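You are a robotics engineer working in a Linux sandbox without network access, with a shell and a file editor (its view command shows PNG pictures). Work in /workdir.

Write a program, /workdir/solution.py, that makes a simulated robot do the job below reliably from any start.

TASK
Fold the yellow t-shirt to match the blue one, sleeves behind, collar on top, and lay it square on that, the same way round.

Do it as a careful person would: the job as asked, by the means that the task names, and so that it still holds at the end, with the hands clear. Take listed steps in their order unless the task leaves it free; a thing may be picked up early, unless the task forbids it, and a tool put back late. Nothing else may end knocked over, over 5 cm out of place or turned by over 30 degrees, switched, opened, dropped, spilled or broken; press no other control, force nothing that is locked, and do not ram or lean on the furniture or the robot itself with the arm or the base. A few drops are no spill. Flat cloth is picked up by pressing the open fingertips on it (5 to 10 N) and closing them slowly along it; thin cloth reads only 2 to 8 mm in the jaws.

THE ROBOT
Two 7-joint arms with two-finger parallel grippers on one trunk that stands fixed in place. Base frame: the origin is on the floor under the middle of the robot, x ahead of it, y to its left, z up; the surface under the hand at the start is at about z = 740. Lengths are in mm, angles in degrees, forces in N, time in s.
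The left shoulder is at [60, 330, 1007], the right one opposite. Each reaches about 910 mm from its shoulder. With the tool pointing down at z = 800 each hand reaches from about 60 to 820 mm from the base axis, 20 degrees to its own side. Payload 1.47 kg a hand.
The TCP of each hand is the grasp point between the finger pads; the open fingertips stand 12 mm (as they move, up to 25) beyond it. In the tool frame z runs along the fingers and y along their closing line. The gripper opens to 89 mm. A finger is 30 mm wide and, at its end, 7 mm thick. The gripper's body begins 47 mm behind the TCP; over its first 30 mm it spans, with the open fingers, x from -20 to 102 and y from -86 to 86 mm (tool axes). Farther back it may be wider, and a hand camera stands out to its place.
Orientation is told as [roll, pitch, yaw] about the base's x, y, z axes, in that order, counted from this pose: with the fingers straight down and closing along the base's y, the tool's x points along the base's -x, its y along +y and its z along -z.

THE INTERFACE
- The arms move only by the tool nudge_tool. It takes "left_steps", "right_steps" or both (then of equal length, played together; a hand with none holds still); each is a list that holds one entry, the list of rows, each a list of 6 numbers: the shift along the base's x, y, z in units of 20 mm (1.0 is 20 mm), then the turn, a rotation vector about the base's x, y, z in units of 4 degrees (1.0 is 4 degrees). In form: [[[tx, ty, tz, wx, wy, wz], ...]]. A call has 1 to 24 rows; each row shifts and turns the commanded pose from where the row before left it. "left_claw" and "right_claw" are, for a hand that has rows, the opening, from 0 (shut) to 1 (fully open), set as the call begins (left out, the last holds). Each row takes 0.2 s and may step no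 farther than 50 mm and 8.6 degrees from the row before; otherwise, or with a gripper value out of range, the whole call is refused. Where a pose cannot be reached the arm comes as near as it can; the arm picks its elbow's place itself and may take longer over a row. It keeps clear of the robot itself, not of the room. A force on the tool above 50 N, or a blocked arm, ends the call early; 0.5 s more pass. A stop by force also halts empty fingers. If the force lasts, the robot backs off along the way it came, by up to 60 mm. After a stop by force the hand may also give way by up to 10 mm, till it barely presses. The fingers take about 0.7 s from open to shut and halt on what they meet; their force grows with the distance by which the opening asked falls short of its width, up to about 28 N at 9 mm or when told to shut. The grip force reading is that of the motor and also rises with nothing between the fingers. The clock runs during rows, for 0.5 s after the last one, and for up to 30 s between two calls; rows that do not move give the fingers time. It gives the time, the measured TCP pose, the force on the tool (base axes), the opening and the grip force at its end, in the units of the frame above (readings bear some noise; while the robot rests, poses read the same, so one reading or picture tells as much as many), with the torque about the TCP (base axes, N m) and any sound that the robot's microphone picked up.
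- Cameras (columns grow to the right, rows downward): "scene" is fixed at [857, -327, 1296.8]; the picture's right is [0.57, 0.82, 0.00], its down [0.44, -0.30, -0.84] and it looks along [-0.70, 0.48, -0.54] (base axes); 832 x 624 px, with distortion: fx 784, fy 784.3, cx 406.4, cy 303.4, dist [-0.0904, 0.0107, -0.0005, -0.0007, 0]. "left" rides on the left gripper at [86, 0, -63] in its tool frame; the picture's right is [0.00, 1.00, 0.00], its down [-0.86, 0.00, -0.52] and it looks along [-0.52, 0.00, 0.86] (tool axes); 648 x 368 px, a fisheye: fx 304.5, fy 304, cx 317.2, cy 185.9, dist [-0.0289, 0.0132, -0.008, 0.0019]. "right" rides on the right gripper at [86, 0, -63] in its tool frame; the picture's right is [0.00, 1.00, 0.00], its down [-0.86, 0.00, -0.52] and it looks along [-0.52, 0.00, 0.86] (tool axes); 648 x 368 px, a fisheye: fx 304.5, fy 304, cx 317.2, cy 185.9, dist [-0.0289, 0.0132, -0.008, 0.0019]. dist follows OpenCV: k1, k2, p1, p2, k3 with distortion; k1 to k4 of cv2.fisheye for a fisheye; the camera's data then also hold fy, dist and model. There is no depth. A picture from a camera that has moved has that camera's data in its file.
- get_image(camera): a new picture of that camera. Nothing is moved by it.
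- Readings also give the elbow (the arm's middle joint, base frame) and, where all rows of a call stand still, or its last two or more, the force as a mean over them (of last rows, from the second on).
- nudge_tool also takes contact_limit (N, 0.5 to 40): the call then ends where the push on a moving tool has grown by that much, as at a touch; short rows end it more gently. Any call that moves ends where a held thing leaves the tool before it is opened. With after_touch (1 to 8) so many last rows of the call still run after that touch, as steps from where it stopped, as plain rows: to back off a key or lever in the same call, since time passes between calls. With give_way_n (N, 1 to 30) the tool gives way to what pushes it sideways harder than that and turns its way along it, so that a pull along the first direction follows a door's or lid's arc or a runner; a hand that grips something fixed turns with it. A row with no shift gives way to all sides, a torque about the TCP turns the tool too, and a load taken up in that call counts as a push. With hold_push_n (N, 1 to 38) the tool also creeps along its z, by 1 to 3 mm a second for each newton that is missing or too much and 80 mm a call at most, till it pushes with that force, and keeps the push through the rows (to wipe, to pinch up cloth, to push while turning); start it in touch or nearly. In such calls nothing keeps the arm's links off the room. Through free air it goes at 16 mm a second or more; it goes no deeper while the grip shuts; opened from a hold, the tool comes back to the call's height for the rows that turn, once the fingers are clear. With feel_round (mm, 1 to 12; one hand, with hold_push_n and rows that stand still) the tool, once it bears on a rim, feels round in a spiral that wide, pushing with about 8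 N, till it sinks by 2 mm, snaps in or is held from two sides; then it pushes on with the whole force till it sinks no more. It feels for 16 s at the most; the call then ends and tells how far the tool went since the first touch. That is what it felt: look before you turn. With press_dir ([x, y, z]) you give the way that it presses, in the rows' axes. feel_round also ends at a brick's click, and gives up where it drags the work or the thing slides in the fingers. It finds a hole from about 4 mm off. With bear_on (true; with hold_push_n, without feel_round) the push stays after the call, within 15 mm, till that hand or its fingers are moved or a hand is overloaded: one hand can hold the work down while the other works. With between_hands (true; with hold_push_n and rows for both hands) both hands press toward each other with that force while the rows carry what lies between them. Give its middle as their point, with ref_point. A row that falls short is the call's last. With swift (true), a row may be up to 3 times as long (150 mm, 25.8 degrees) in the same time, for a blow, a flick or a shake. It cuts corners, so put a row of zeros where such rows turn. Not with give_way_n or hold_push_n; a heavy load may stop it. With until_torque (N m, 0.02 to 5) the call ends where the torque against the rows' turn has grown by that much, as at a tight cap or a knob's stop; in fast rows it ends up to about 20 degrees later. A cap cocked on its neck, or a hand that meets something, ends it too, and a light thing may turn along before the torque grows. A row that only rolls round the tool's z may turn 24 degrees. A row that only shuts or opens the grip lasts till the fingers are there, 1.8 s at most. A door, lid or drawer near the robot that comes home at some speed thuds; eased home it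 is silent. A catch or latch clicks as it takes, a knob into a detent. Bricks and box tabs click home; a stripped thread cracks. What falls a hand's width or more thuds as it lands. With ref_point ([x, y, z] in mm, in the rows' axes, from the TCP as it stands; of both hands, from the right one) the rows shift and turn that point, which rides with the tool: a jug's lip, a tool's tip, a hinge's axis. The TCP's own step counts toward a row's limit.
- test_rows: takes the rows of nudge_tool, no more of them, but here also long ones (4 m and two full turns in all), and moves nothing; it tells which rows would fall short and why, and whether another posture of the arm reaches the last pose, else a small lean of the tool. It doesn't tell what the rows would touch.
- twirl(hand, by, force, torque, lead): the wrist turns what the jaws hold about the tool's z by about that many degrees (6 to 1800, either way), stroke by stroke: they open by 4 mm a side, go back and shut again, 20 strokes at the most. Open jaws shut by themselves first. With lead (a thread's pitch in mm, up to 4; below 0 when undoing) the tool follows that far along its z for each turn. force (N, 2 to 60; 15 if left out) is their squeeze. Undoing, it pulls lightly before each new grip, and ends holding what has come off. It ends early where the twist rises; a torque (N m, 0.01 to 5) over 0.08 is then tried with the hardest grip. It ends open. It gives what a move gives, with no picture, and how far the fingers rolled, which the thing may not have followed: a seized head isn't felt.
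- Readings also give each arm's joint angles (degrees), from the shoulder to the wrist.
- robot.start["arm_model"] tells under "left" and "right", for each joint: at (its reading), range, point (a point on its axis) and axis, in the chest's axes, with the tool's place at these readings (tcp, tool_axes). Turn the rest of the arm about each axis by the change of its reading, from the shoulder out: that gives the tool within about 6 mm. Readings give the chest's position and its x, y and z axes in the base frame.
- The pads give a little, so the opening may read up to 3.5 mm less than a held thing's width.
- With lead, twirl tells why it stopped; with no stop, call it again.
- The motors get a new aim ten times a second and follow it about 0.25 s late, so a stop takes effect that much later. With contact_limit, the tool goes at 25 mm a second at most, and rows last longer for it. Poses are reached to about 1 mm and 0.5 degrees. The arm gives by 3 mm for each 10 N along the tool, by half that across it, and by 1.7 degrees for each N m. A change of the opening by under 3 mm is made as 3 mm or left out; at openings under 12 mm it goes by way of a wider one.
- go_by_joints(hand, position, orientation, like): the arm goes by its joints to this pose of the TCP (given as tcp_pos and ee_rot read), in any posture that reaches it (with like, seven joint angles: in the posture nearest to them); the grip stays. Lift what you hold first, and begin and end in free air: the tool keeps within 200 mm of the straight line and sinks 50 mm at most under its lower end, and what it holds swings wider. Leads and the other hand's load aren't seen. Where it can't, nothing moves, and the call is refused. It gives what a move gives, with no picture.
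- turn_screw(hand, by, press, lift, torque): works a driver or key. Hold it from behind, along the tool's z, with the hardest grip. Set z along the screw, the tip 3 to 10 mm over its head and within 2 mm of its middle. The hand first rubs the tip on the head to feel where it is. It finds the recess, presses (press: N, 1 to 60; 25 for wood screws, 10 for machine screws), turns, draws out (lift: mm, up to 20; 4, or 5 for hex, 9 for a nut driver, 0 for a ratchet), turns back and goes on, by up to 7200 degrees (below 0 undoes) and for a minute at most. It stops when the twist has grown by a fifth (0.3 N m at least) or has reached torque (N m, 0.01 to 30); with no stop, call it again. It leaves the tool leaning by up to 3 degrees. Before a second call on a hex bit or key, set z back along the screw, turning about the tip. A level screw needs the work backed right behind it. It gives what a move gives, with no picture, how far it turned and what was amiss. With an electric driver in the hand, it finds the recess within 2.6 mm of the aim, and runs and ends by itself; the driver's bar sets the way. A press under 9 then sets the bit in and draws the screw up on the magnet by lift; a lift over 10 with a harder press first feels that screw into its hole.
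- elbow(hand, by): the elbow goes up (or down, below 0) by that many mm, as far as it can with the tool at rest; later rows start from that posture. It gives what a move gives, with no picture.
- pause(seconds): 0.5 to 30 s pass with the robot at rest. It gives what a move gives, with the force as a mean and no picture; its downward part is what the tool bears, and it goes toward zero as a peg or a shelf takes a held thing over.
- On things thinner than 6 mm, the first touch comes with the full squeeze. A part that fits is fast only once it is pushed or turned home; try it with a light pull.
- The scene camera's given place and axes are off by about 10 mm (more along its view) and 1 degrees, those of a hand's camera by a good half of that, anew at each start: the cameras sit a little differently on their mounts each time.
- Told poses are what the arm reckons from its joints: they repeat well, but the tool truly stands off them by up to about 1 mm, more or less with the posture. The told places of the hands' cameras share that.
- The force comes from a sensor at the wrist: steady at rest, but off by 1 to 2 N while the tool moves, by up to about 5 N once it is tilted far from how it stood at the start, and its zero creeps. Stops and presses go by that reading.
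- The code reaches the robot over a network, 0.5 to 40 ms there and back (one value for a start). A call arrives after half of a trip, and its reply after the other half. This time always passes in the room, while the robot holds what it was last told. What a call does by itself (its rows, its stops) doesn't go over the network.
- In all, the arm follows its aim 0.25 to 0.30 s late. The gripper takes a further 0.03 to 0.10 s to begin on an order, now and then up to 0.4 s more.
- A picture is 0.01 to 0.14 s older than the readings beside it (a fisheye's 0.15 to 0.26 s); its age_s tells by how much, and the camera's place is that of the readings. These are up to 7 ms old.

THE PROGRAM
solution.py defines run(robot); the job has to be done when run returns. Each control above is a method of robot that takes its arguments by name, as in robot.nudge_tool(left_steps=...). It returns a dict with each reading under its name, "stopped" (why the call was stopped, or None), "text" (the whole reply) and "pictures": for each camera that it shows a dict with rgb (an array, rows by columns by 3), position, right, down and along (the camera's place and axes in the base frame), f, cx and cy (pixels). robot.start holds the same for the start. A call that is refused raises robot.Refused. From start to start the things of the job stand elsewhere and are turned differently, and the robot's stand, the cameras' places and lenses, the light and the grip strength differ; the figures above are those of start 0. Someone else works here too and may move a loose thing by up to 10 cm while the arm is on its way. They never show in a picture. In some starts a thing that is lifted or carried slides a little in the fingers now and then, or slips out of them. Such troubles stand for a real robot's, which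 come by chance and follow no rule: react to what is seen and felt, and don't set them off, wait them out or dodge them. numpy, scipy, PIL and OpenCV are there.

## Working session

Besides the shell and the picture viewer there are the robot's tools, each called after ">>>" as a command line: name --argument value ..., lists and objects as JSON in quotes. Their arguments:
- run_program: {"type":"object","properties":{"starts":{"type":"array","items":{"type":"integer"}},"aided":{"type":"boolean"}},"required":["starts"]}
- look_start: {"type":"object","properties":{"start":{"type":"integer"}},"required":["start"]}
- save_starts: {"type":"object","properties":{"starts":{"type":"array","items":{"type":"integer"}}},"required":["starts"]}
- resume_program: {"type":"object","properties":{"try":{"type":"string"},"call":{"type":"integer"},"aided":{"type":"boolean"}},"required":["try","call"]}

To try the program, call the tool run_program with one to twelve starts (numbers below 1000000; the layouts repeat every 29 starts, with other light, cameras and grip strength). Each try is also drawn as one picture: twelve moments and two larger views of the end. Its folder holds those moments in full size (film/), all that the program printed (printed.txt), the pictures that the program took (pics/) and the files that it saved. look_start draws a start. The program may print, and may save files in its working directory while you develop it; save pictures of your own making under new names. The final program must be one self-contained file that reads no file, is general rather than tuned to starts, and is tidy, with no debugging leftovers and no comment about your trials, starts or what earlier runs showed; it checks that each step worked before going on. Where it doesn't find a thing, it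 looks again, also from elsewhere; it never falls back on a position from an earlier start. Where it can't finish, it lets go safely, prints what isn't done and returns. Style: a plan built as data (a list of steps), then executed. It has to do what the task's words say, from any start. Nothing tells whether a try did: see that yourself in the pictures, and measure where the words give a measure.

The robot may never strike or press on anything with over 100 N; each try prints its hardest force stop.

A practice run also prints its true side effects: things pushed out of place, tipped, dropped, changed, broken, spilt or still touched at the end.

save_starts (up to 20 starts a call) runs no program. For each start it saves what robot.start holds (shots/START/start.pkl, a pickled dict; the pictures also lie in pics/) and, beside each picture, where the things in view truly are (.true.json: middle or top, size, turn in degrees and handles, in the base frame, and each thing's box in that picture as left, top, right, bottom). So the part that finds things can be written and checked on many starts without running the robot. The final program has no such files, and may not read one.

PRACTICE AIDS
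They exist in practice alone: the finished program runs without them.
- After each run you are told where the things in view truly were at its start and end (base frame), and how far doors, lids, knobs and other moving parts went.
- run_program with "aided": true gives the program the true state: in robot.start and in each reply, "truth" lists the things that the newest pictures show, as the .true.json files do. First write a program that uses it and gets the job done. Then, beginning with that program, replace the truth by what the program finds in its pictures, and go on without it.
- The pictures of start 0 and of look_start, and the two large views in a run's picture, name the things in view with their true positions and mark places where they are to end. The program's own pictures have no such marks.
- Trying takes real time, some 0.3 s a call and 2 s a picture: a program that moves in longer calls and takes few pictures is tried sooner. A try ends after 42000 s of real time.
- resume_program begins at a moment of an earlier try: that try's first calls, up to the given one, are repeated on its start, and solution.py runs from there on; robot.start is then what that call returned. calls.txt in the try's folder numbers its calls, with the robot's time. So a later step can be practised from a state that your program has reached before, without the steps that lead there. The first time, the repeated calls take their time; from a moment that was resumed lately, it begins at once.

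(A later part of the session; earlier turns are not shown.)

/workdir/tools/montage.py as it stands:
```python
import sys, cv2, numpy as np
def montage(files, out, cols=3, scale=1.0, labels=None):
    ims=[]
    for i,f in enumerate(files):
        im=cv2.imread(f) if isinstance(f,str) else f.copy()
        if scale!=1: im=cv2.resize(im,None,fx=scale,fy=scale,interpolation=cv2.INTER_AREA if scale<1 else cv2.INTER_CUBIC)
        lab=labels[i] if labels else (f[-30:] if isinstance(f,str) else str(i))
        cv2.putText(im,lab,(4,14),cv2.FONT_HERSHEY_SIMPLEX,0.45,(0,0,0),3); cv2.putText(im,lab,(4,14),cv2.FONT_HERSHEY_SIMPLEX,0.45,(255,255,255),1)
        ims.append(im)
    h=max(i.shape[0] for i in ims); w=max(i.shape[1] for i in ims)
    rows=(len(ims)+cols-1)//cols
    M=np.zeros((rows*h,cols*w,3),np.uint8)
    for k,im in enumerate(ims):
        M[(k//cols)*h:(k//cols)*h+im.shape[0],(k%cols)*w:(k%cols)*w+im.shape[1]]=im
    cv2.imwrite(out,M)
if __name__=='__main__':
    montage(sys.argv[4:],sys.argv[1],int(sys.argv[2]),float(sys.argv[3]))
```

```bash
cd /workdir && ls runs view tools exp; ls runs/010_start9 runs/010_start9/pics | head -60; cat runs/010_start9/log.txt | cut -c1-230; cat tools/cam.py tools/top.py tools/sheet.py
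```

```text
exp:
cal.py
cal2.py
stereo.py

runs:
002_start1
004_start0
005_start0
005_start1
005_start10
005_start11
005_start2
005_start3
005_start4
005_start5
005_start6
005_start7
005_start8
005_start9
006_start0
006_start1
006_start11
006_start22
006_start26
006_start9
007_start0
007_start17
007_start18
007_start24
007_start4
007_start8
008_start9
009_start9
010_start9
011_start9
012_start9
013_start9

tools:
cam.py
fake.py
montage.py
osheet.py
sheet.py
top.py

view:
h.jpg
o.jpg
o1.jpg
o2.jpg
r.jpg
r2.jpg
s.jpg
s0.jpg
s011.jpg
s012.jpg
s013.jpg
s1.jpg
s11.jpg
s22.jpg
s26.jpg
s9.jpg
z.jpg
runs/010_start9:
calls.txt
film
film.png
log.txt
pics
printed.txt
solution.py

runs/010_start9/pics:
095_scene.json
095_scene.png
096_left.json
096_left.png
100_left.json
100_left.png
102_left.json
102_left.png
105_scene.json
105_scene.png
107_scene.json
107_scene.png
109_scene.json
109_scene.png
113_left.json
113_left.png
114_right.json
114_right.png
116_left.json
116_left.png
122_scene.json
122_scene.png
127_left.json
127_left.png
128_right.json
128_right.png
      T {'own_corners': [[278.0, 126.0, 754.0], [290.0, 185.0, 750.0], [545.0, 207.0, 756.0], [541.0, 135.0, 755.0]], 'neck': [701.0, 164.0, 742.0], 'lies_open': 0.54, 'top_z': 782.0}
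#1 [    5 sim 135.1] over | l [288, 209, 759, -89, 1, -35] F[-0.3, 0.3, 0.4] w31.2 | r [291, 93, 759, 91, -1, 35] F[0.2, 0.2, 0.8] w30.8 
#2 [   13 sim 136.3] press | l [289, 209, 753, -89, 1, -35] F[-1.0, 0.2, 3.2] w31.2 | r [291, 94, 752, 91, -1, 35] F[0.1, 0.4, 2.9] w30.8 
#3 [  105 sim 142.1] shut | l [290, 210, 753, -89, 1, -35] F[0.8, 0.9, 6.5] w3.6 | r [291, 94, 751, 91, -1, 35] F[-0.5, 1.0, 6.8] w4.0 
#4 [  163 sim 146.2] half | l [675, 220, 770, -88, 1, -35] F[-0.1, 0.3, 0.0] w3.6 | r [679, 103, 770, 92, -1, 35] F[-0.3, 0.5, 0.7] w4.0 
#5 pic scene 095_scene.png
      T {'own_corners': [[663.0, 133.0, 777.0], [663.0, 204.0, 775.0], [556.0, 202.0, 750.0], [544.0, 138.0, 753.0]], 'neck': [697.0, 167.0, 742.0], 'lies_open': 0.25, 'top_z': 787.0}
#6 pic left 096_left.png
      T {'own_corners': [[663.0, 133.0, 777.0], [663.0, 204.0, 775.0], [556.0, 202.0, 750.0], [544.0, 138.0, 753.0]], 'neck': [697.0, 167.0, 742.0], 'lies_open': 0.25, 'top_z': 787.0}
#7 [  189 sim 147.9] open | l [675, 220, 771, -88, 1, -35] F[0.1, 0.4, 0.0] w39.5 | r [678, 103, 770, 92, -1, 35] F[0.0, 0.3, 0.5] w40.1 
#8 [  201 sim 148.9] down | l [676, 221, 759, -89, 0, -35] F[-0.3, 0.0, 0.4] w39.5 | r [679, 105, 759, 92, -1, 35] F[-0.2, 0.3, 1.7] w40.1 
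#9 [  217 sim 150.1] press | l [677, 221, 754, -89, 0, -35] F[-2.2, 0.7, 6.7] w40.5 | r [679, 105, 756, 92, -1, 35] F[-0.3, -0.2, 4.5] w40.1 
#10 pic left 100_left.png
      T {'own_corners': [[666.0, 132.0, 772.0], [687.0, 206.0, 768.0], [555.0, 202.0, 750.0], [543.0, 138.0, 753.0]], 'neck': [697.0, 167.0, 743.0], 'lies_open': 0.25, 'top_z': 784.0}
#11 [  241 sim 151.5] shut | l [677, 221, 755, -89, 0, -35] F[-0.9, 0.6, 6.4] w4.0 | r [680, 106, 756, 92, -1, 35] F[-1.5, -0.9, 5.6] w4.8 
#12 pic left 102_left.png
      T {'own_corners': [[675.0, 133.0, 776.0], [677.0, 206.0, 769.0], [564.0, 205.0, 750.0], [551.0, 141.0, 753.0]], 'neck': [702.0, 170.0, 747.0], 'lies_open': 0.25, 'top_z': 784.0}
#13 [  283 sim 154.7] lift | l [478, 214, 1034, -88, 1, -35] F[-0.4, 0.1, -0.4] w4.0 | r [481, 98, 1035, 91, -1, 35] F[-0.2, 0.5, 0.2] w4.8 
#14 pic scene 105_scene.png
      T {'own_corners': [[475.0, 125.0, 1054.0], [479.0, 200.0, 1048.0], [457.0, 205.0, 886.0], [466.0, 151.0, 870.0]], 'neck': [499.0, 243.0, 976.0], 'lies_open': 0.12, 'top_z': 1054.0}
#15 [  325 sim 157.8] carry | l [589, -212, 1039, -98, -5, -35] F[-0.4, 0.4, -0.1] w4.0 | r [573, -326, 1037, 82, 5, 35] F[-0.2, 0.6, 0.4] w4.8 
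#16 pic scene 107_scene.png
      T {'own_corners': [[571.0, -298.0, 1056.0], [588.0, -227.0, 1053.0], [576.0, -216.0, 888.0], [573.0, -270.0, 871.0]], 'neck': [622.0, -191.0, 981.0], 'lies_open': 0.12, 'top_z': 1057.0}
#17 [  378 sim 161.2] lay | l [388, -184, 804, -98, -5, -35] F[0.5, 0.2, 0.6] w4.0 | r [372, -299, 804, 82, 5, 35] F[-0.1, 0.2, 0.7] w4.8 
#18 pic scene 109_scene.png
      T {'own_corners': [[369.0, -272.0, 823.0], [387.0, -198.0, 819.0], [515.0, -205.0, 804.0], [522.0, -267.0, 812.0]], 'neck': [439.0, -159.0, 811.0], 'lies_open': 0.28, 'top_z': 851.0}
#19 [  398 sim 162.5] open | l [388, -184, 803, -98, -5, -35] F[-0.3, 0.4, 0.4] w30.8 | r [372, -299, 804, 82, 5, 35] F[-0.1, 0.4, 0.7] w30.8 
#20 [  420 sim 164.3] wipe | l [346, -178, 889, -98, -5, -34] F[-0.3, 0.0, -0.1] w30.8 | r [329, -292, 888, 82, 5, 35] F[-0.2, 0.2, 1.1] w30.8 
#21 [  423 sim 166.3] survey | l [458, -82, 1020, -90, 0, -42] F[-0.3, 0.2, -0.5] w88.3 | r [458, -421, 1020, 90, 0, 42] F[-0.5, 0.4, 0.7] w88.3 
#22 pic left 113_left.png
      T {'own_corners': [[330.0, -260.0, 793.0], [351.0, -199.0, 786.0], [516.0, -205.0, 805.0], [520.0, -266.0, 812.0]], 'neck': [448.0, -153.0, 813.0], 'lies_open': 0.3, 'top_z': 847.0}
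#23 pic right 114_right.png
      T {'own_corners': [[330.0, -260.0, 793.0], [351.0, -199.0, 786.0], [516.0, -205.0, 805.0], [520.0, -266.0, 812.0]], 'neck': [448.0, -153.0, 813.0], 'lies_open': 0.3, 'top_z': 847.0}
#24 [  426 sim 168.3] go | l [400, -51, 900, -70, 24, -66] F[-0.2, 0.1, -0.2] w88.3 | r [458, -421, 1020, 90, 0, 42] F[-0.1, 0.2, 0.5] w88.3 
#25 pic left 116_left.png
      T {'own_corners': [[330.0, -260.0, 793.0], [351.0, -199.0, 786.0], [516.0, -205.0, 805.0], [520.0, -266.0, 812.0]], 'neck': [448.0, -153.0, 813.0], 'lies_open': 0.3, 'top_z': 847.0}
#26 [  437 sim 171.1] over | l [388, -183, 799, -98, -5, -35] F[0.1, -0.2, 1.3] w40.5 | r [371, -299, 798, 82, 5, 35] F[-0.4, 0.5, 0.8] w39.5 
#27 [  453 sim 172.3] press | l [389, -184, 797, -98, -5, -35] F[-0.3, 0.8, 5.0] w40.9 | r [371, -299, 793, 82, 5, 35] F[-0.7, 0.9, 4.0] w39.5 
#28 [  476 sim 173.7] shut | l [391, -184, 797, -98, -4, -35] F[2.0, 1.0, 6.2] w3.2 | r [372, -299, 793, 82, 5, 35] F[-1.9, 0.1, 6.5] w3.6 
#29 [  527 sim 176.8] lift | l [586, -211, 1033, -98, -5, -34] F[-0.3, 0.1, -0.5] w3.2 | r [572, -327, 1036, 82, 5, 35] F[-0.4, 0.2, 0.4] w3.6 
#30 pic scene 122_scene.png
      T {'own_corners': [[538.0, -299.0, 1023.0], [555.0, -218.0, 1034.0], [572.0, -225.0, 885.0], [599.0, -278.0, 875.0]], 'neck': [602.0, -179.0, 985.0], 'lies_open': 0.12, 'top_z': 1050.0}
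#31 [  579 sim 180.2] lay | l [389, -184, 804, -98, -5, -35] F[0.0, 0.2, 0.7] w3.2 | r [371, -299, 804, 82, 5, 34] F[0.1, 0.2, 0.9] w3.6 
#32 [  594 sim 181.4] open | l [389, -184, 804, -98, -5, -35] F[-0.4, 0.2, 0.3] w30.8 | r [372, -298, 804, 82, 5, 34] F[-0.1, 0.0, 0.6] w31.2 
#33 [  617 sim 183.2] wipe | l [347, -178, 888, -98, -5, -35] F[-0.2, 0.5, 0.0] w31.2 | r [330, -293, 888, 82, 5, 35] F[-0.1, 0.3, 0.5] w31.5 
#34 [  621 sim 185.2] survey | l [457, -82, 1021, -90, 0, -42] F[-0.4, 0.6, 0.5] w88.7 | r [458, -422, 1020, 90, 0, 42] F[-0.1, 0.1, 0.6] w88.7 
#35 pic left 127_left.png
      T {'own_corners': [[335.0, -257.0, 771.0], [352.0, -195.0, 792.0], [510.0, -211.0, 803.0], [525.0, -272.0, 823.0]], 'neck': [439.0, -150.0, 800.0], 'lies_open': 0.29, 'top_z': 837.0}
#36 pic right 128_right.png
      T {'own_corners': [[335.0, -257.0, 771.0], [352.0, -195.0, 792.0], [510.0, -211.0, 803.0], [525.0, -272.0, 823.0]], 'neck': [439.0, -150.0, 800.0], 'lies_open': 0.29, 'top_z': 837.0}
import numpy as np, cv2, json, pickle
def project(cam, P):
    P=np.asarray(P,float)
    d=P-np.asarray(cam['position'])
    x=d@np.asarray(cam['right']); y=d@np.asarray(cam['down']); z=d@np.asarray(cam['along'])
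    k=cam['dist']
    if cam['model']=='fisheye':
        r=np.hypot(x,y)+1e-9; t=np.arctan2(r,z); t2=t*t
        s=t*(1+t2*(k[0]+t2*(k[1]+t2*(k[2]+t2*k[3]))))/r
        u,v=x*s,y*s; ok=t<1.25
    else:
        zz=np.maximum(z,1e-6); a,b=x/zz,y/zz; r2=a*a+b*b
        s=1+r2*(k[0]+r2*(k[1]+r2*k[4]))
        u=a*s+2*k[2]*a*b+k[3]*(r2+2*a*a); v=b*s+k[2]*(r2+2*b*b)+2*k[3]*a*b; ok=(z>1)&(r2<1)
    return np.stack([cam['f']*u+cam['cx'],cam['fy']*v+cam['cy']],-1),ok
def ortho(cam,z=740,xr=(100,1100),yr=(-800,800),res=2.0,rgb=None):
    xs=np.arange(xr[1],xr[0],-res); ys=np.arange(yr[1],yr[0],-res)
    X,Y=np.meshgrid(xs,ys,indexing='ij')
    uv,ok=project(cam,np.stack([X,Y,np.full_like(X,z)],-1))
    uv[~ok]=-10
    rgb=cam['rgb'] if rgb is None else rgb
    return cv2.remap(rgb,uv[...,0].astype('f4'),uv[...,1].astype('f4'),cv2.INTER_LINEAR)
def load(png):
    c=json.load(open(png[:-4]+'.json')); c['rgb']=cv2.imread(png)[...,::-1].copy(); return c
def grid(im,xr=(100,1100),yr=(-800,800),res=2.0,step=100):
    im=im.copy()
    for x in range(int(np.ceil(xr[0]/step))*step,xr[1],step):
        r=int((xr[1]-x)/res); cv2.line(im,(0,r),(8,r),(255,255,255),1); cv2.putText(im,str(x),(10,r+4),0,0.35,(255,255,255),1)
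        for y in range(int(np.ceil(yr[0]/step))*step,yr[1],step):
            cv2.circle(im,(int((yr[1]-y)/res),r),1,(255,255,255),-1)
    for y in range(int(np.ceil(yr[0]/step))*step,yr[1],step):
        c=int((yr[1]-y)/res); cv2.putText(im,str(y),(c-12,im.shape[0]-4),0,0.35,(255,255,255),1)
    return im
import sys,re; sys.path.insert(0,'/workdir/tools')
from montage import montage; from cam import *
# usage: top.py OUT z xc yc half files...
out=sys.argv[1]; z,xc,yc,hf=map(float,sys.argv[2:6]); ims=[]
for f in sys.argv[6:]:
    xr=(int(xc-hf),int(xc+hf)); yr=(int(yc-hf),int(yc+hf)); res=hf/220
    ims.append(grid(ortho(load(f),z,xr,yr,res)[...,::-1].copy(),xr,yr,res,50))
montage(ims,out,3,1,[f.split('/')[-1] for f in sys.argv[6:]])
import sys,glob; sys.path.insert(0,'/workdir/tools')
from montage import montage; from cam import *
import os
def sheet(d,out,cols=4,scale=0.7,skip0=True,only=None):
    ims=[];L=[]
    for f in sorted(glob.glob(d+'/pics/*.png')):
        b=os.path.basename(f)
        if skip0 and b.startswith('000'): continue
        if only and not any(o in b for o in only): continue
        im=cv2.imread(f)
        if 'scene' in b: im=cv2.resize(im,(490,368),interpolation=cv2.INTER_AREA)
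        else: im=im[::-1,::-1] if False else im
        ims.append(im); L.append(b)
    montage(ims,out,cols,scale,L)
if __name__=='__main__': sheet(sys.argv[1],sys.argv[2],*( [int(sys.argv[3]),float(sys.argv[4])] if len(sys.argv)>3 else []))
```

View /workdir/start0/pics/000_scene.png

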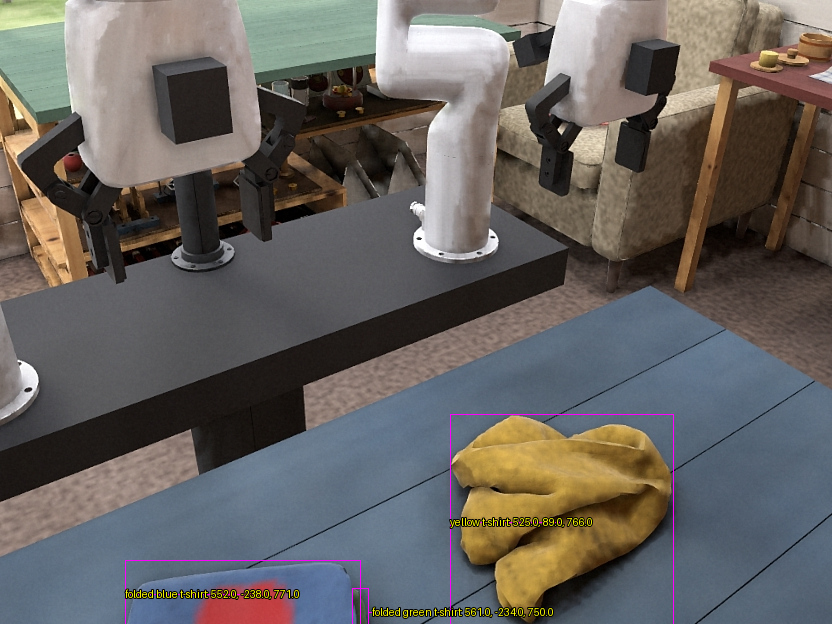

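```bash
cd /workdir && python3 tools/sheet.py runs/010_start9 view/s.jpg 4 0.7; cat shots/0/pics/000_scene.true.json 2>/dev/null | head -80; ls shots/0 shots/0/pics
```

```text
{"time_s": 0.0, "things": [{"name": "yellow t-shirt", "centre": [525.0, 89.0, 766.0], "corners": [[422.0, 144.0, 745.0], [449.0, 23.0, 771.0], [606.0, -18.0, 747.0], [578.0, 191.0, 748.0]], "top_z": 813.0, "own_corners": [[541.0, 79.0, 741.0], [518.0, 142.0, 741.0], [503.0, 181.0, 745.0], [577.0, 5.0, 741.0]], "lies_open": 0.24, "neck": [545.0, 202.0, 741.0], "box": [450, 414, 673, 625]}, {"name": "folded blue t-shirt", "centre": [552.0, -238.0, 771.0], "size": [189.0, 229.0, 21.0], "yaw": -116.0, "tilt": 0, "foot_top_z": [761.0, 782.0], "box": [125, 560, 360, 634]}, {"name": "folded green t-shirt", "centre": [561.0, -234.0, 750.0], "size": [189.0, 229.0, 21.0], "yaw": -119.0, "tilt": 0, "foot_top_z": [738.0, 762.0], "box": [352, 588, 368, 634]}]}shots/0:
pics
start.pkl

shots/0/pics:
000_left.json
000_left.png
000_left.true.json
000_right.json
000_right.png
000_right.true.json
000_scene.json
000_scene.png
000_scene.true.json
```

View /workdir/view/s.jpg

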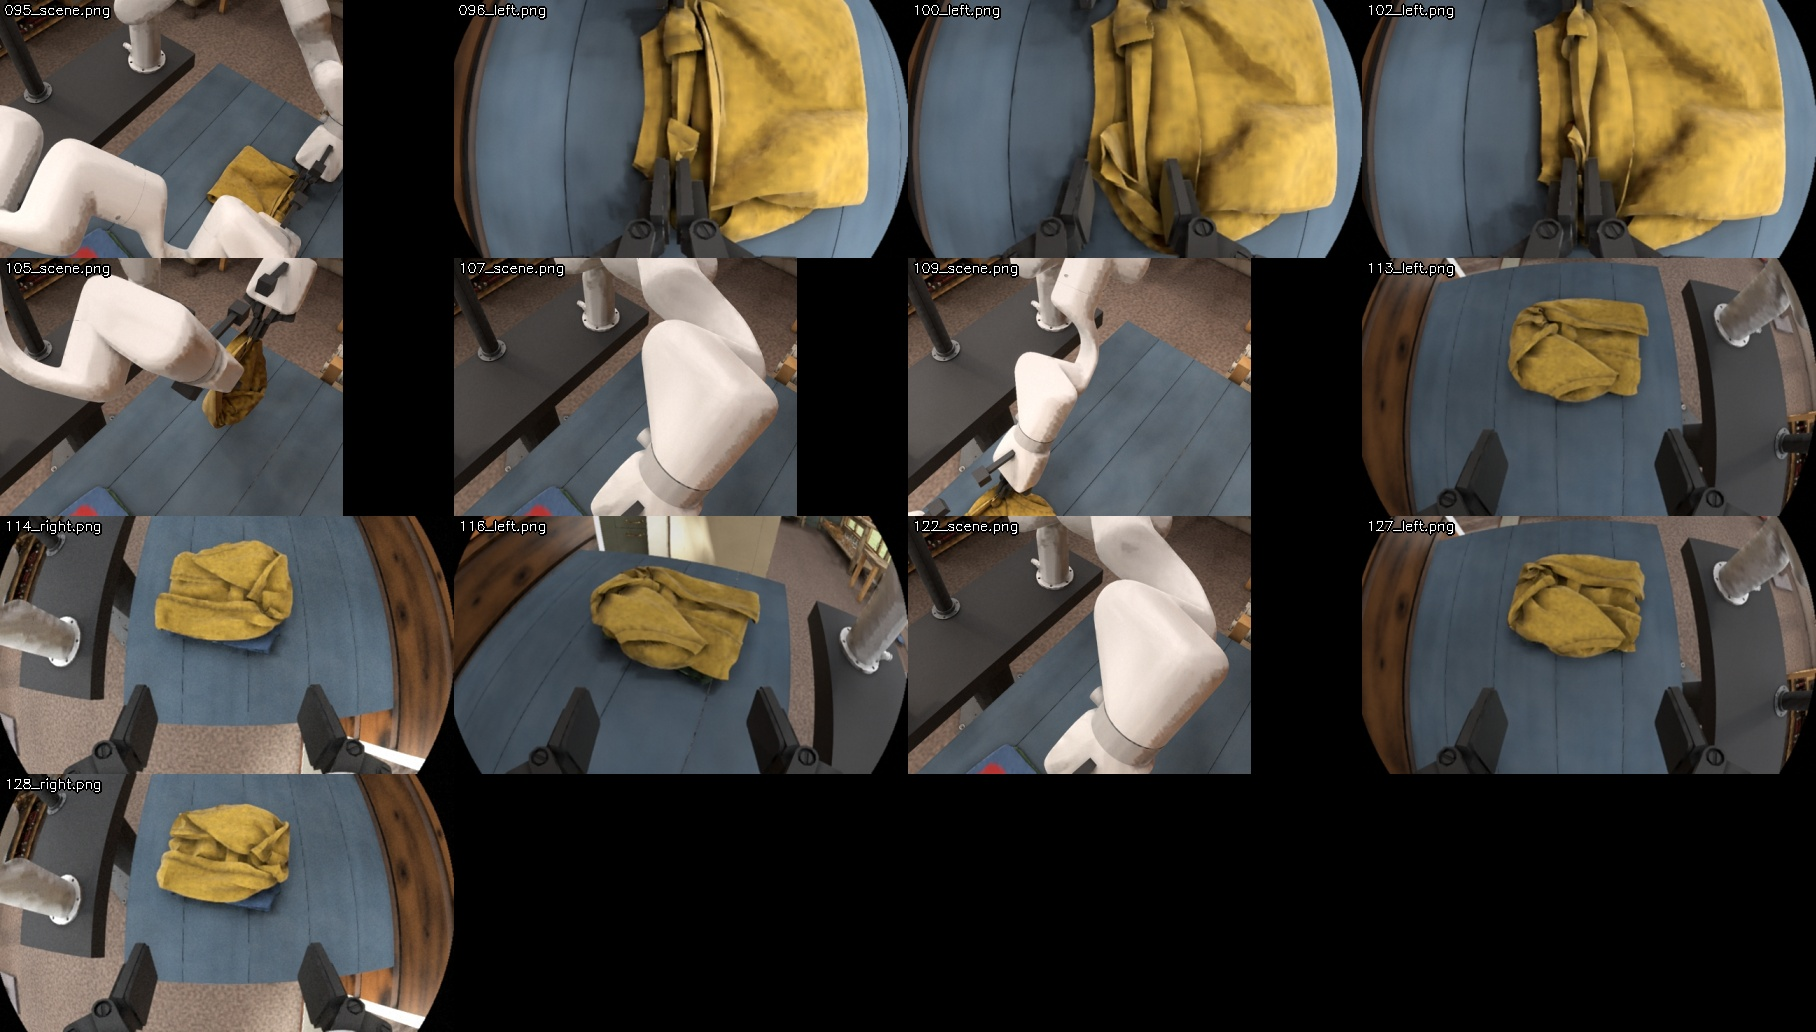

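```bash
cd /workdir && python3 tools/sheet.py runs/011_start9 view/s.jpg 4 0.7; grep -v '^      T' runs/011_start9/log.txt | cut -c1-170; python3 tools/sheet.py runs/013_start9 view/s013.jpg 4 0.7; grep -v '^      T' runs/013_start9/log.txt | cut -c1-170; tail -30 runs/013_start9/calls.txt | cut -c1-150; which gcc g++ cc clang; python3 -c "import numba" 
```

```text
#1 [    6 sim 134.9] over | l [673, 222, 758, -88, 1, -35] F[-0.2, 0.3, 0.3] w31.2 | r [676, 103, 759, 91, -1, 35] F[-0.7, 0.4, 0.7] w30.8 
#2 [   18 sim 136.1] press | l [673, 222, 751, -88, 1, -35] F[-1.3, 0.2, 3.6] w31.2 | r [675, 103, 751, 91, -1, 35] F[-0.3, 0.5, 2.5] w30.8 
#3 [   31 sim 137.3] press | l [674, 222, 751, -89, 1, -35] F[-1.9, 0.0, 6.5] w31.2 | r [675, 103, 751, 91, -1, 35] F[-1.2, -0.1, 5.7] w31.2 
#4 [   49 sim 138.7] shut | l [674, 223, 751, -89, 1, -35] F[-0.8, 0.8, 6.8] w3.2 | r [676, 104, 750, 91, -1, 35] F[-1.5, 0.4, 6.8] w2.1 
#5 pic left 095_left.png
#6 [  101 sim 142.7] half | l [285, 211, 763, -88, 1, -35] F[0.4, 0.7, 1.3] w3.2 | r [290, 90, 762, 92, -1, 35] F[0.2, 0.4, 0.8] w2.1 
#7 pic left 097_left.png
#8 [  116 sim 143.7] open | l [285, 211, 762, -89, 1, -35] F[-0.4, 0.7, 0.1] w31.2 | r [290, 90, 762, 92, -1, 35] F[-0.3, 0.1, 0.5] w31.2 
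#9 [  126 sim 144.6] wipe | l [277, 211, 763, -88, 1, -35] F[-0.1, 0.7, 0.0] w31.2 | r [273, 91, 765, 92, -1, 35] F[-0.8, 1.1, 0.3] w31.2  left hand out of reach, approac
#10 [  143 sim 146.8] survey | l [400, 325, 1020, -90, 0, -42] F[-0.4, 0.6, -0.1] w88.7 | r [400, -16, 1020, 90, 0, 42] F[-0.3, 0.4, 0.3] w88.7 
#11 pic left 102_left.png
#12 pic right 103_right.png
#13 [  156 sim 149.2] over | l [310, 212, 764, -89, 1, -35] F[-0.5, 0.2, 0.1] w40.1 | r [313, 92, 764, 92, -1, 35] F[0.1, 0.5, 0.9] w39.5 
#14 [  173 sim 150.4] press | l [311, 211, 759, -89, 1, -35] F[-0.2, 0.3, 0.7] w40.1 | r [313, 92, 757, 91, -1, 35] F[-0.2, 0.2, 1.4] w40.1 
#15 [  190 sim 151.6] press | l [311, 211, 755, -89, 1, -35] F[-0.8, -0.2, 3.1] w40.5 | r [313, 93, 755, 92, -1, 35] F[-1.0, -1.0, 4.7] w40.1 
#16 [  295 sim 157.4] shut | l [312, 211, 755, -89, 1, -35] F[0.2, 0.4, 8.0] w6.1 | r [315, 93, 754, 92, -1, 35] F[-0.1, 0.1, 7.1] w4.0 
#17 pic left 109_left.png
#18 [  342 sim 160.4] lift | l [486, 217, 1036, -88, 1, -35] F[0.1, 0.4, -0.1] w4.0 | r [490, 96, 1036, 91, -1, 35] F[-0.2, 0.4, 0.3] w3.6 
#19 pic scene 111_scene.png
#20 [  382 sim 163.5] carry | l [589, -210, 1038, -98, -5, -34] F[-0.3, 0.0, -0.1] w4.0 | r [572, -329, 1039, 82, 5, 34] F[-0.2, 0.4, 0.5] w3.6 
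#21 [  434 sim 166.9] lay | l [410, -185, 798, -98, -5, -35] F[1.2, 0.1, 3.3] w4.0 | r [392, -304, 797, 82, 5, 35] F[-0.2, 0.5, 1.1] w3.6 
#22 pic left 114_left.png
#23 [  466 sim 169.0] open | l [410, -185, 799, -98, -5, -35] F[-0.6, 0.5, 0.1] w39.5 | r [392, -303, 796, 82, 5, 34] F[-0.1, 0.5, 0.9] w39.5 
#24 [  483 sim 170.6] up | l [406, -184, 885, -98, -6, -35] F[-0.2, 0.2, -0.3] w40.1 | r [391, -303, 889, 82, 5, 35] F[-0.3, 0.5, 0.4] w39.5 
#25 [  485 sim 172.4] survey | l [457, -82, 1020, -90, 0, -42] F[-0.4, 0.2, 0.0] w88.7 | r [457, -422, 1020, 90, 0, 42] F[-0.3, 0.6, 0.7] w88.7 
#26 pic left 119_left.png
#27 pic right 120_right.png
#28 [  488 sim 174.3] go | l [399, -51, 900, -70, 24, -66] F[-0.5, 0.5, 0.2] w88.7 | r [457, -422, 1020, 90, 0, 42] F[-0.2, 0.5, 0.5] w88.7 
#29 pic left 122_left.png
#1 [    6 sim 135.3] over | l [288, 211, 758, -89, 1, -35] F[-0.5, 0.5, 0.4] w31.2 | r [291, 91, 759, 91, -1, 35] F[-0.1, 0.1, 0.8] w30.8 
#2 [   14 sim 136.5] press | l [289, 211, 753, -89, 1, -35] F[-0.8, 0.5, 2.2] w31.2 | r [292, 91, 753, 91, -1, 35] F[-0.1, 0.4, 1.6] w30.8 
#3 [   23 sim 137.7] press | l [290, 211, 752, -89, 1, -35] F[-0.6, 1.1, 6.2] w31.5 | r [292, 91, 752, 91, -1, 35] F[-0.6, -0.8, 6.8] w30.8 
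#4 [   89 sim 143.5] shut | l [291, 211, 752, -89, 1, -35] F[0.6, -0.1, 7.0] w4.0 | r [292, 92, 752, 91, -1, 35] F[0.0, 0.4, 7.0] w4.8 
#5 [  141 sim 147.7] half | l [674, 222, 769, -88, 1, -35] F[-0.3, 0.2, -0.2] w2.9 | r [679, 101, 767, 91, -1, 35] F[-0.6, 0.5, 1.1] w4.0 
#6 [  153 sim 148.7] open | l [675, 222, 769, -88, 1, -35] F[0.0, 0.2, 0.1] w30.8 | r [679, 101, 768, 92, -1, 34] F[-0.1, 0.5, 0.7] w31.2 
#7 [  169 sim 150.8] wipe | l [713, 224, 859, -89, 1, -35] F[-0.3, 0.1, -0.3] w30.8 | r [717, 104, 859, 91, -1, 35] F[-0.3, 0.3, 0.7] w31.2 
#8 [  170 sim 153.0] survey | l [590, 330, 1020, -90, 0, -42] F[-0.4, 0.1, 0.0] w88.7 | r [590, -10, 1020, 90, 0, 42] F[-0.1, 0.4, 0.3] w88.7 
#9 pic left 100_left.png
#10 pic right 101_right.png
#11 [  179 sim 155.3] over | l [495, 216, 765, -89, 1, -35] F[-0.2, -0.3, 0.3] w30.8 | r [499, 98, 765, 92, -1, 35] F[-0.5, 0.9, 1.3] w30.8 
#12 [  192 sim 156.5] press | l [496, 217, 758, -89, 1, -35] F[-1.1, 0.4, 3.6] w30.8 | r [498, 98, 760, 92, -1, 35] F[-0.5, 0.7, 1.5] w30.8 
#13 [  207 sim 157.7] press | l [496, 217, 757, -89, 1, -35] F[-0.9, 0.5, 5.4] w30.8 | r [499, 98, 757, 92, -1, 35] F[-0.6, 0.5, 4.0] w30.8 
#14 [  230 sim 159.5] shut | l [495, 217, 755, -89, 1, -35] F[-1.7, 0.6, 6.5] w2.1 | r [499, 98, 750, 92, -1, 35] F[-1.8, -0.8, 8.6] w0.0 
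#15 pic left 107_left.png
#16 [  266 sim 162.8] lift | l [688, 223, 1036, -89, 1, -35] F[-0.2, 0.2, -0.3] w2.1 | r [686, 102, 1013, 92, -1, 35] F[-0.2, 0.7, 0.5] w0.0  right hand out of reach, app
#17 pic scene 109_scene.png
#18 [  303 sim 167.3] carry | l [347, -174, 1038, -98, -5, -34] F[-0.3, 0.2, -0.7] w2.1 | r [328, -294, 1039, 82, 5, 35] F[-0.5, 0.4, 0.1] w0.0 
#19 [  340 sim 170.7] lay | l [559, -206, 801, -98, -5, -35] F[-1.2, 0.3, 1.3] w2.1 | r [544, -325, 801, 82, 5, 35] F[0.3, 0.3, 0.3] w0.0 
#20 pic left 112_left.png
#21 [  363 sim 172.7] open | l [559, -206, 801, -98, -4, -35] F[-0.1, 0.3, 0.2] w30.8 | r [543, -325, 800, 82, 5, 35] F[0.1, 0.7, 0.4] w30.8 
#22 [  375 sim 174.7] wipe | l [594, -212, 888, -98, -5, -35] F[-0.1, 0.2, 0.2] w30.8 | r [577, -329, 889, 82, 5, 35] F[-0.4, 0.5, 0.6] w30.8 
#23 [  377 sim 176.8] survey | l [458, -81, 1020, -90, 0, -42] F[-0.1, 0.4, 0.1] w88.3 | r [456, -422, 1020, 90, 0, 42] F[-0.2, 0.2, 0.7] w88.3 
#24 pic left 117_left.png
#25 pic right 118_right.png
#26 [  380 sim 178.7] go | l [400, -50, 900, -70, 24, -66] F[-0.3, 0.2, 0.0] w88.3 | r [457, -422, 1020, 90, 0, 42] F[-0.6, 0.6, 0.6] w88.3 
#27 pic left 120_left.png
65 127.3 s nudge_tool
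66 129.5 s nudge_tool
67 132.1 s nudge_tool
68 135.3 s nudge_tool
69 136.5 s nudge_tool
70 137.7 s nudge_tool
71 143.5 s nudge_tool
72 147.7 s nudge_tool
73 148.7 s nudge_tool
74 150.8 s nudge_tool
75 153.0 s nudge_tool
76 153.0 s get_image
77 153.1 s get_image
78 155.3 s nudge_tool
79 156.5 s nudge_tool
80 157.7 s nudge_tool
81 159.5 s nudge_tool
82 159.5 s get_image
83 162.8 s nudge_tool
84 162.9 s get_image
85 167.3 s nudge_tool
86 170.7 s nudge_tool
87 170.7 s get_image
88 172.7 s nudge_tool
89 174.7 s nudge_tool
90 176.8 s nudge_tool
91 176.8 s get_image
92 176.9 s get_image
93 178.7 s nudge_tool
94 178.7 s get_imagewhich: no gcc in (/usr/local/sbin:/usr/local/bin:/usr/sbin:/usr/bin:/sbin:/bin)
which: no g++ in (/usr/local/sbin:/usr/local/bin:/usr/sbin:/usr/bin:/sbin:/bin)
which: no cc in (/usr/local/sbin:/usr/local/bin:/usr/sbin:/usr/bin:/sbin:/bin)
which: no clang in (/usr/local/sbin:/usr/local/bin:/usr/sbin:/usr/bin:/sbin:/bin)
Traceback (most recent call last):
  File "<string>", line 1, in <module>
    import numba
ModuleNotFoundError: No module named 'numba'
```

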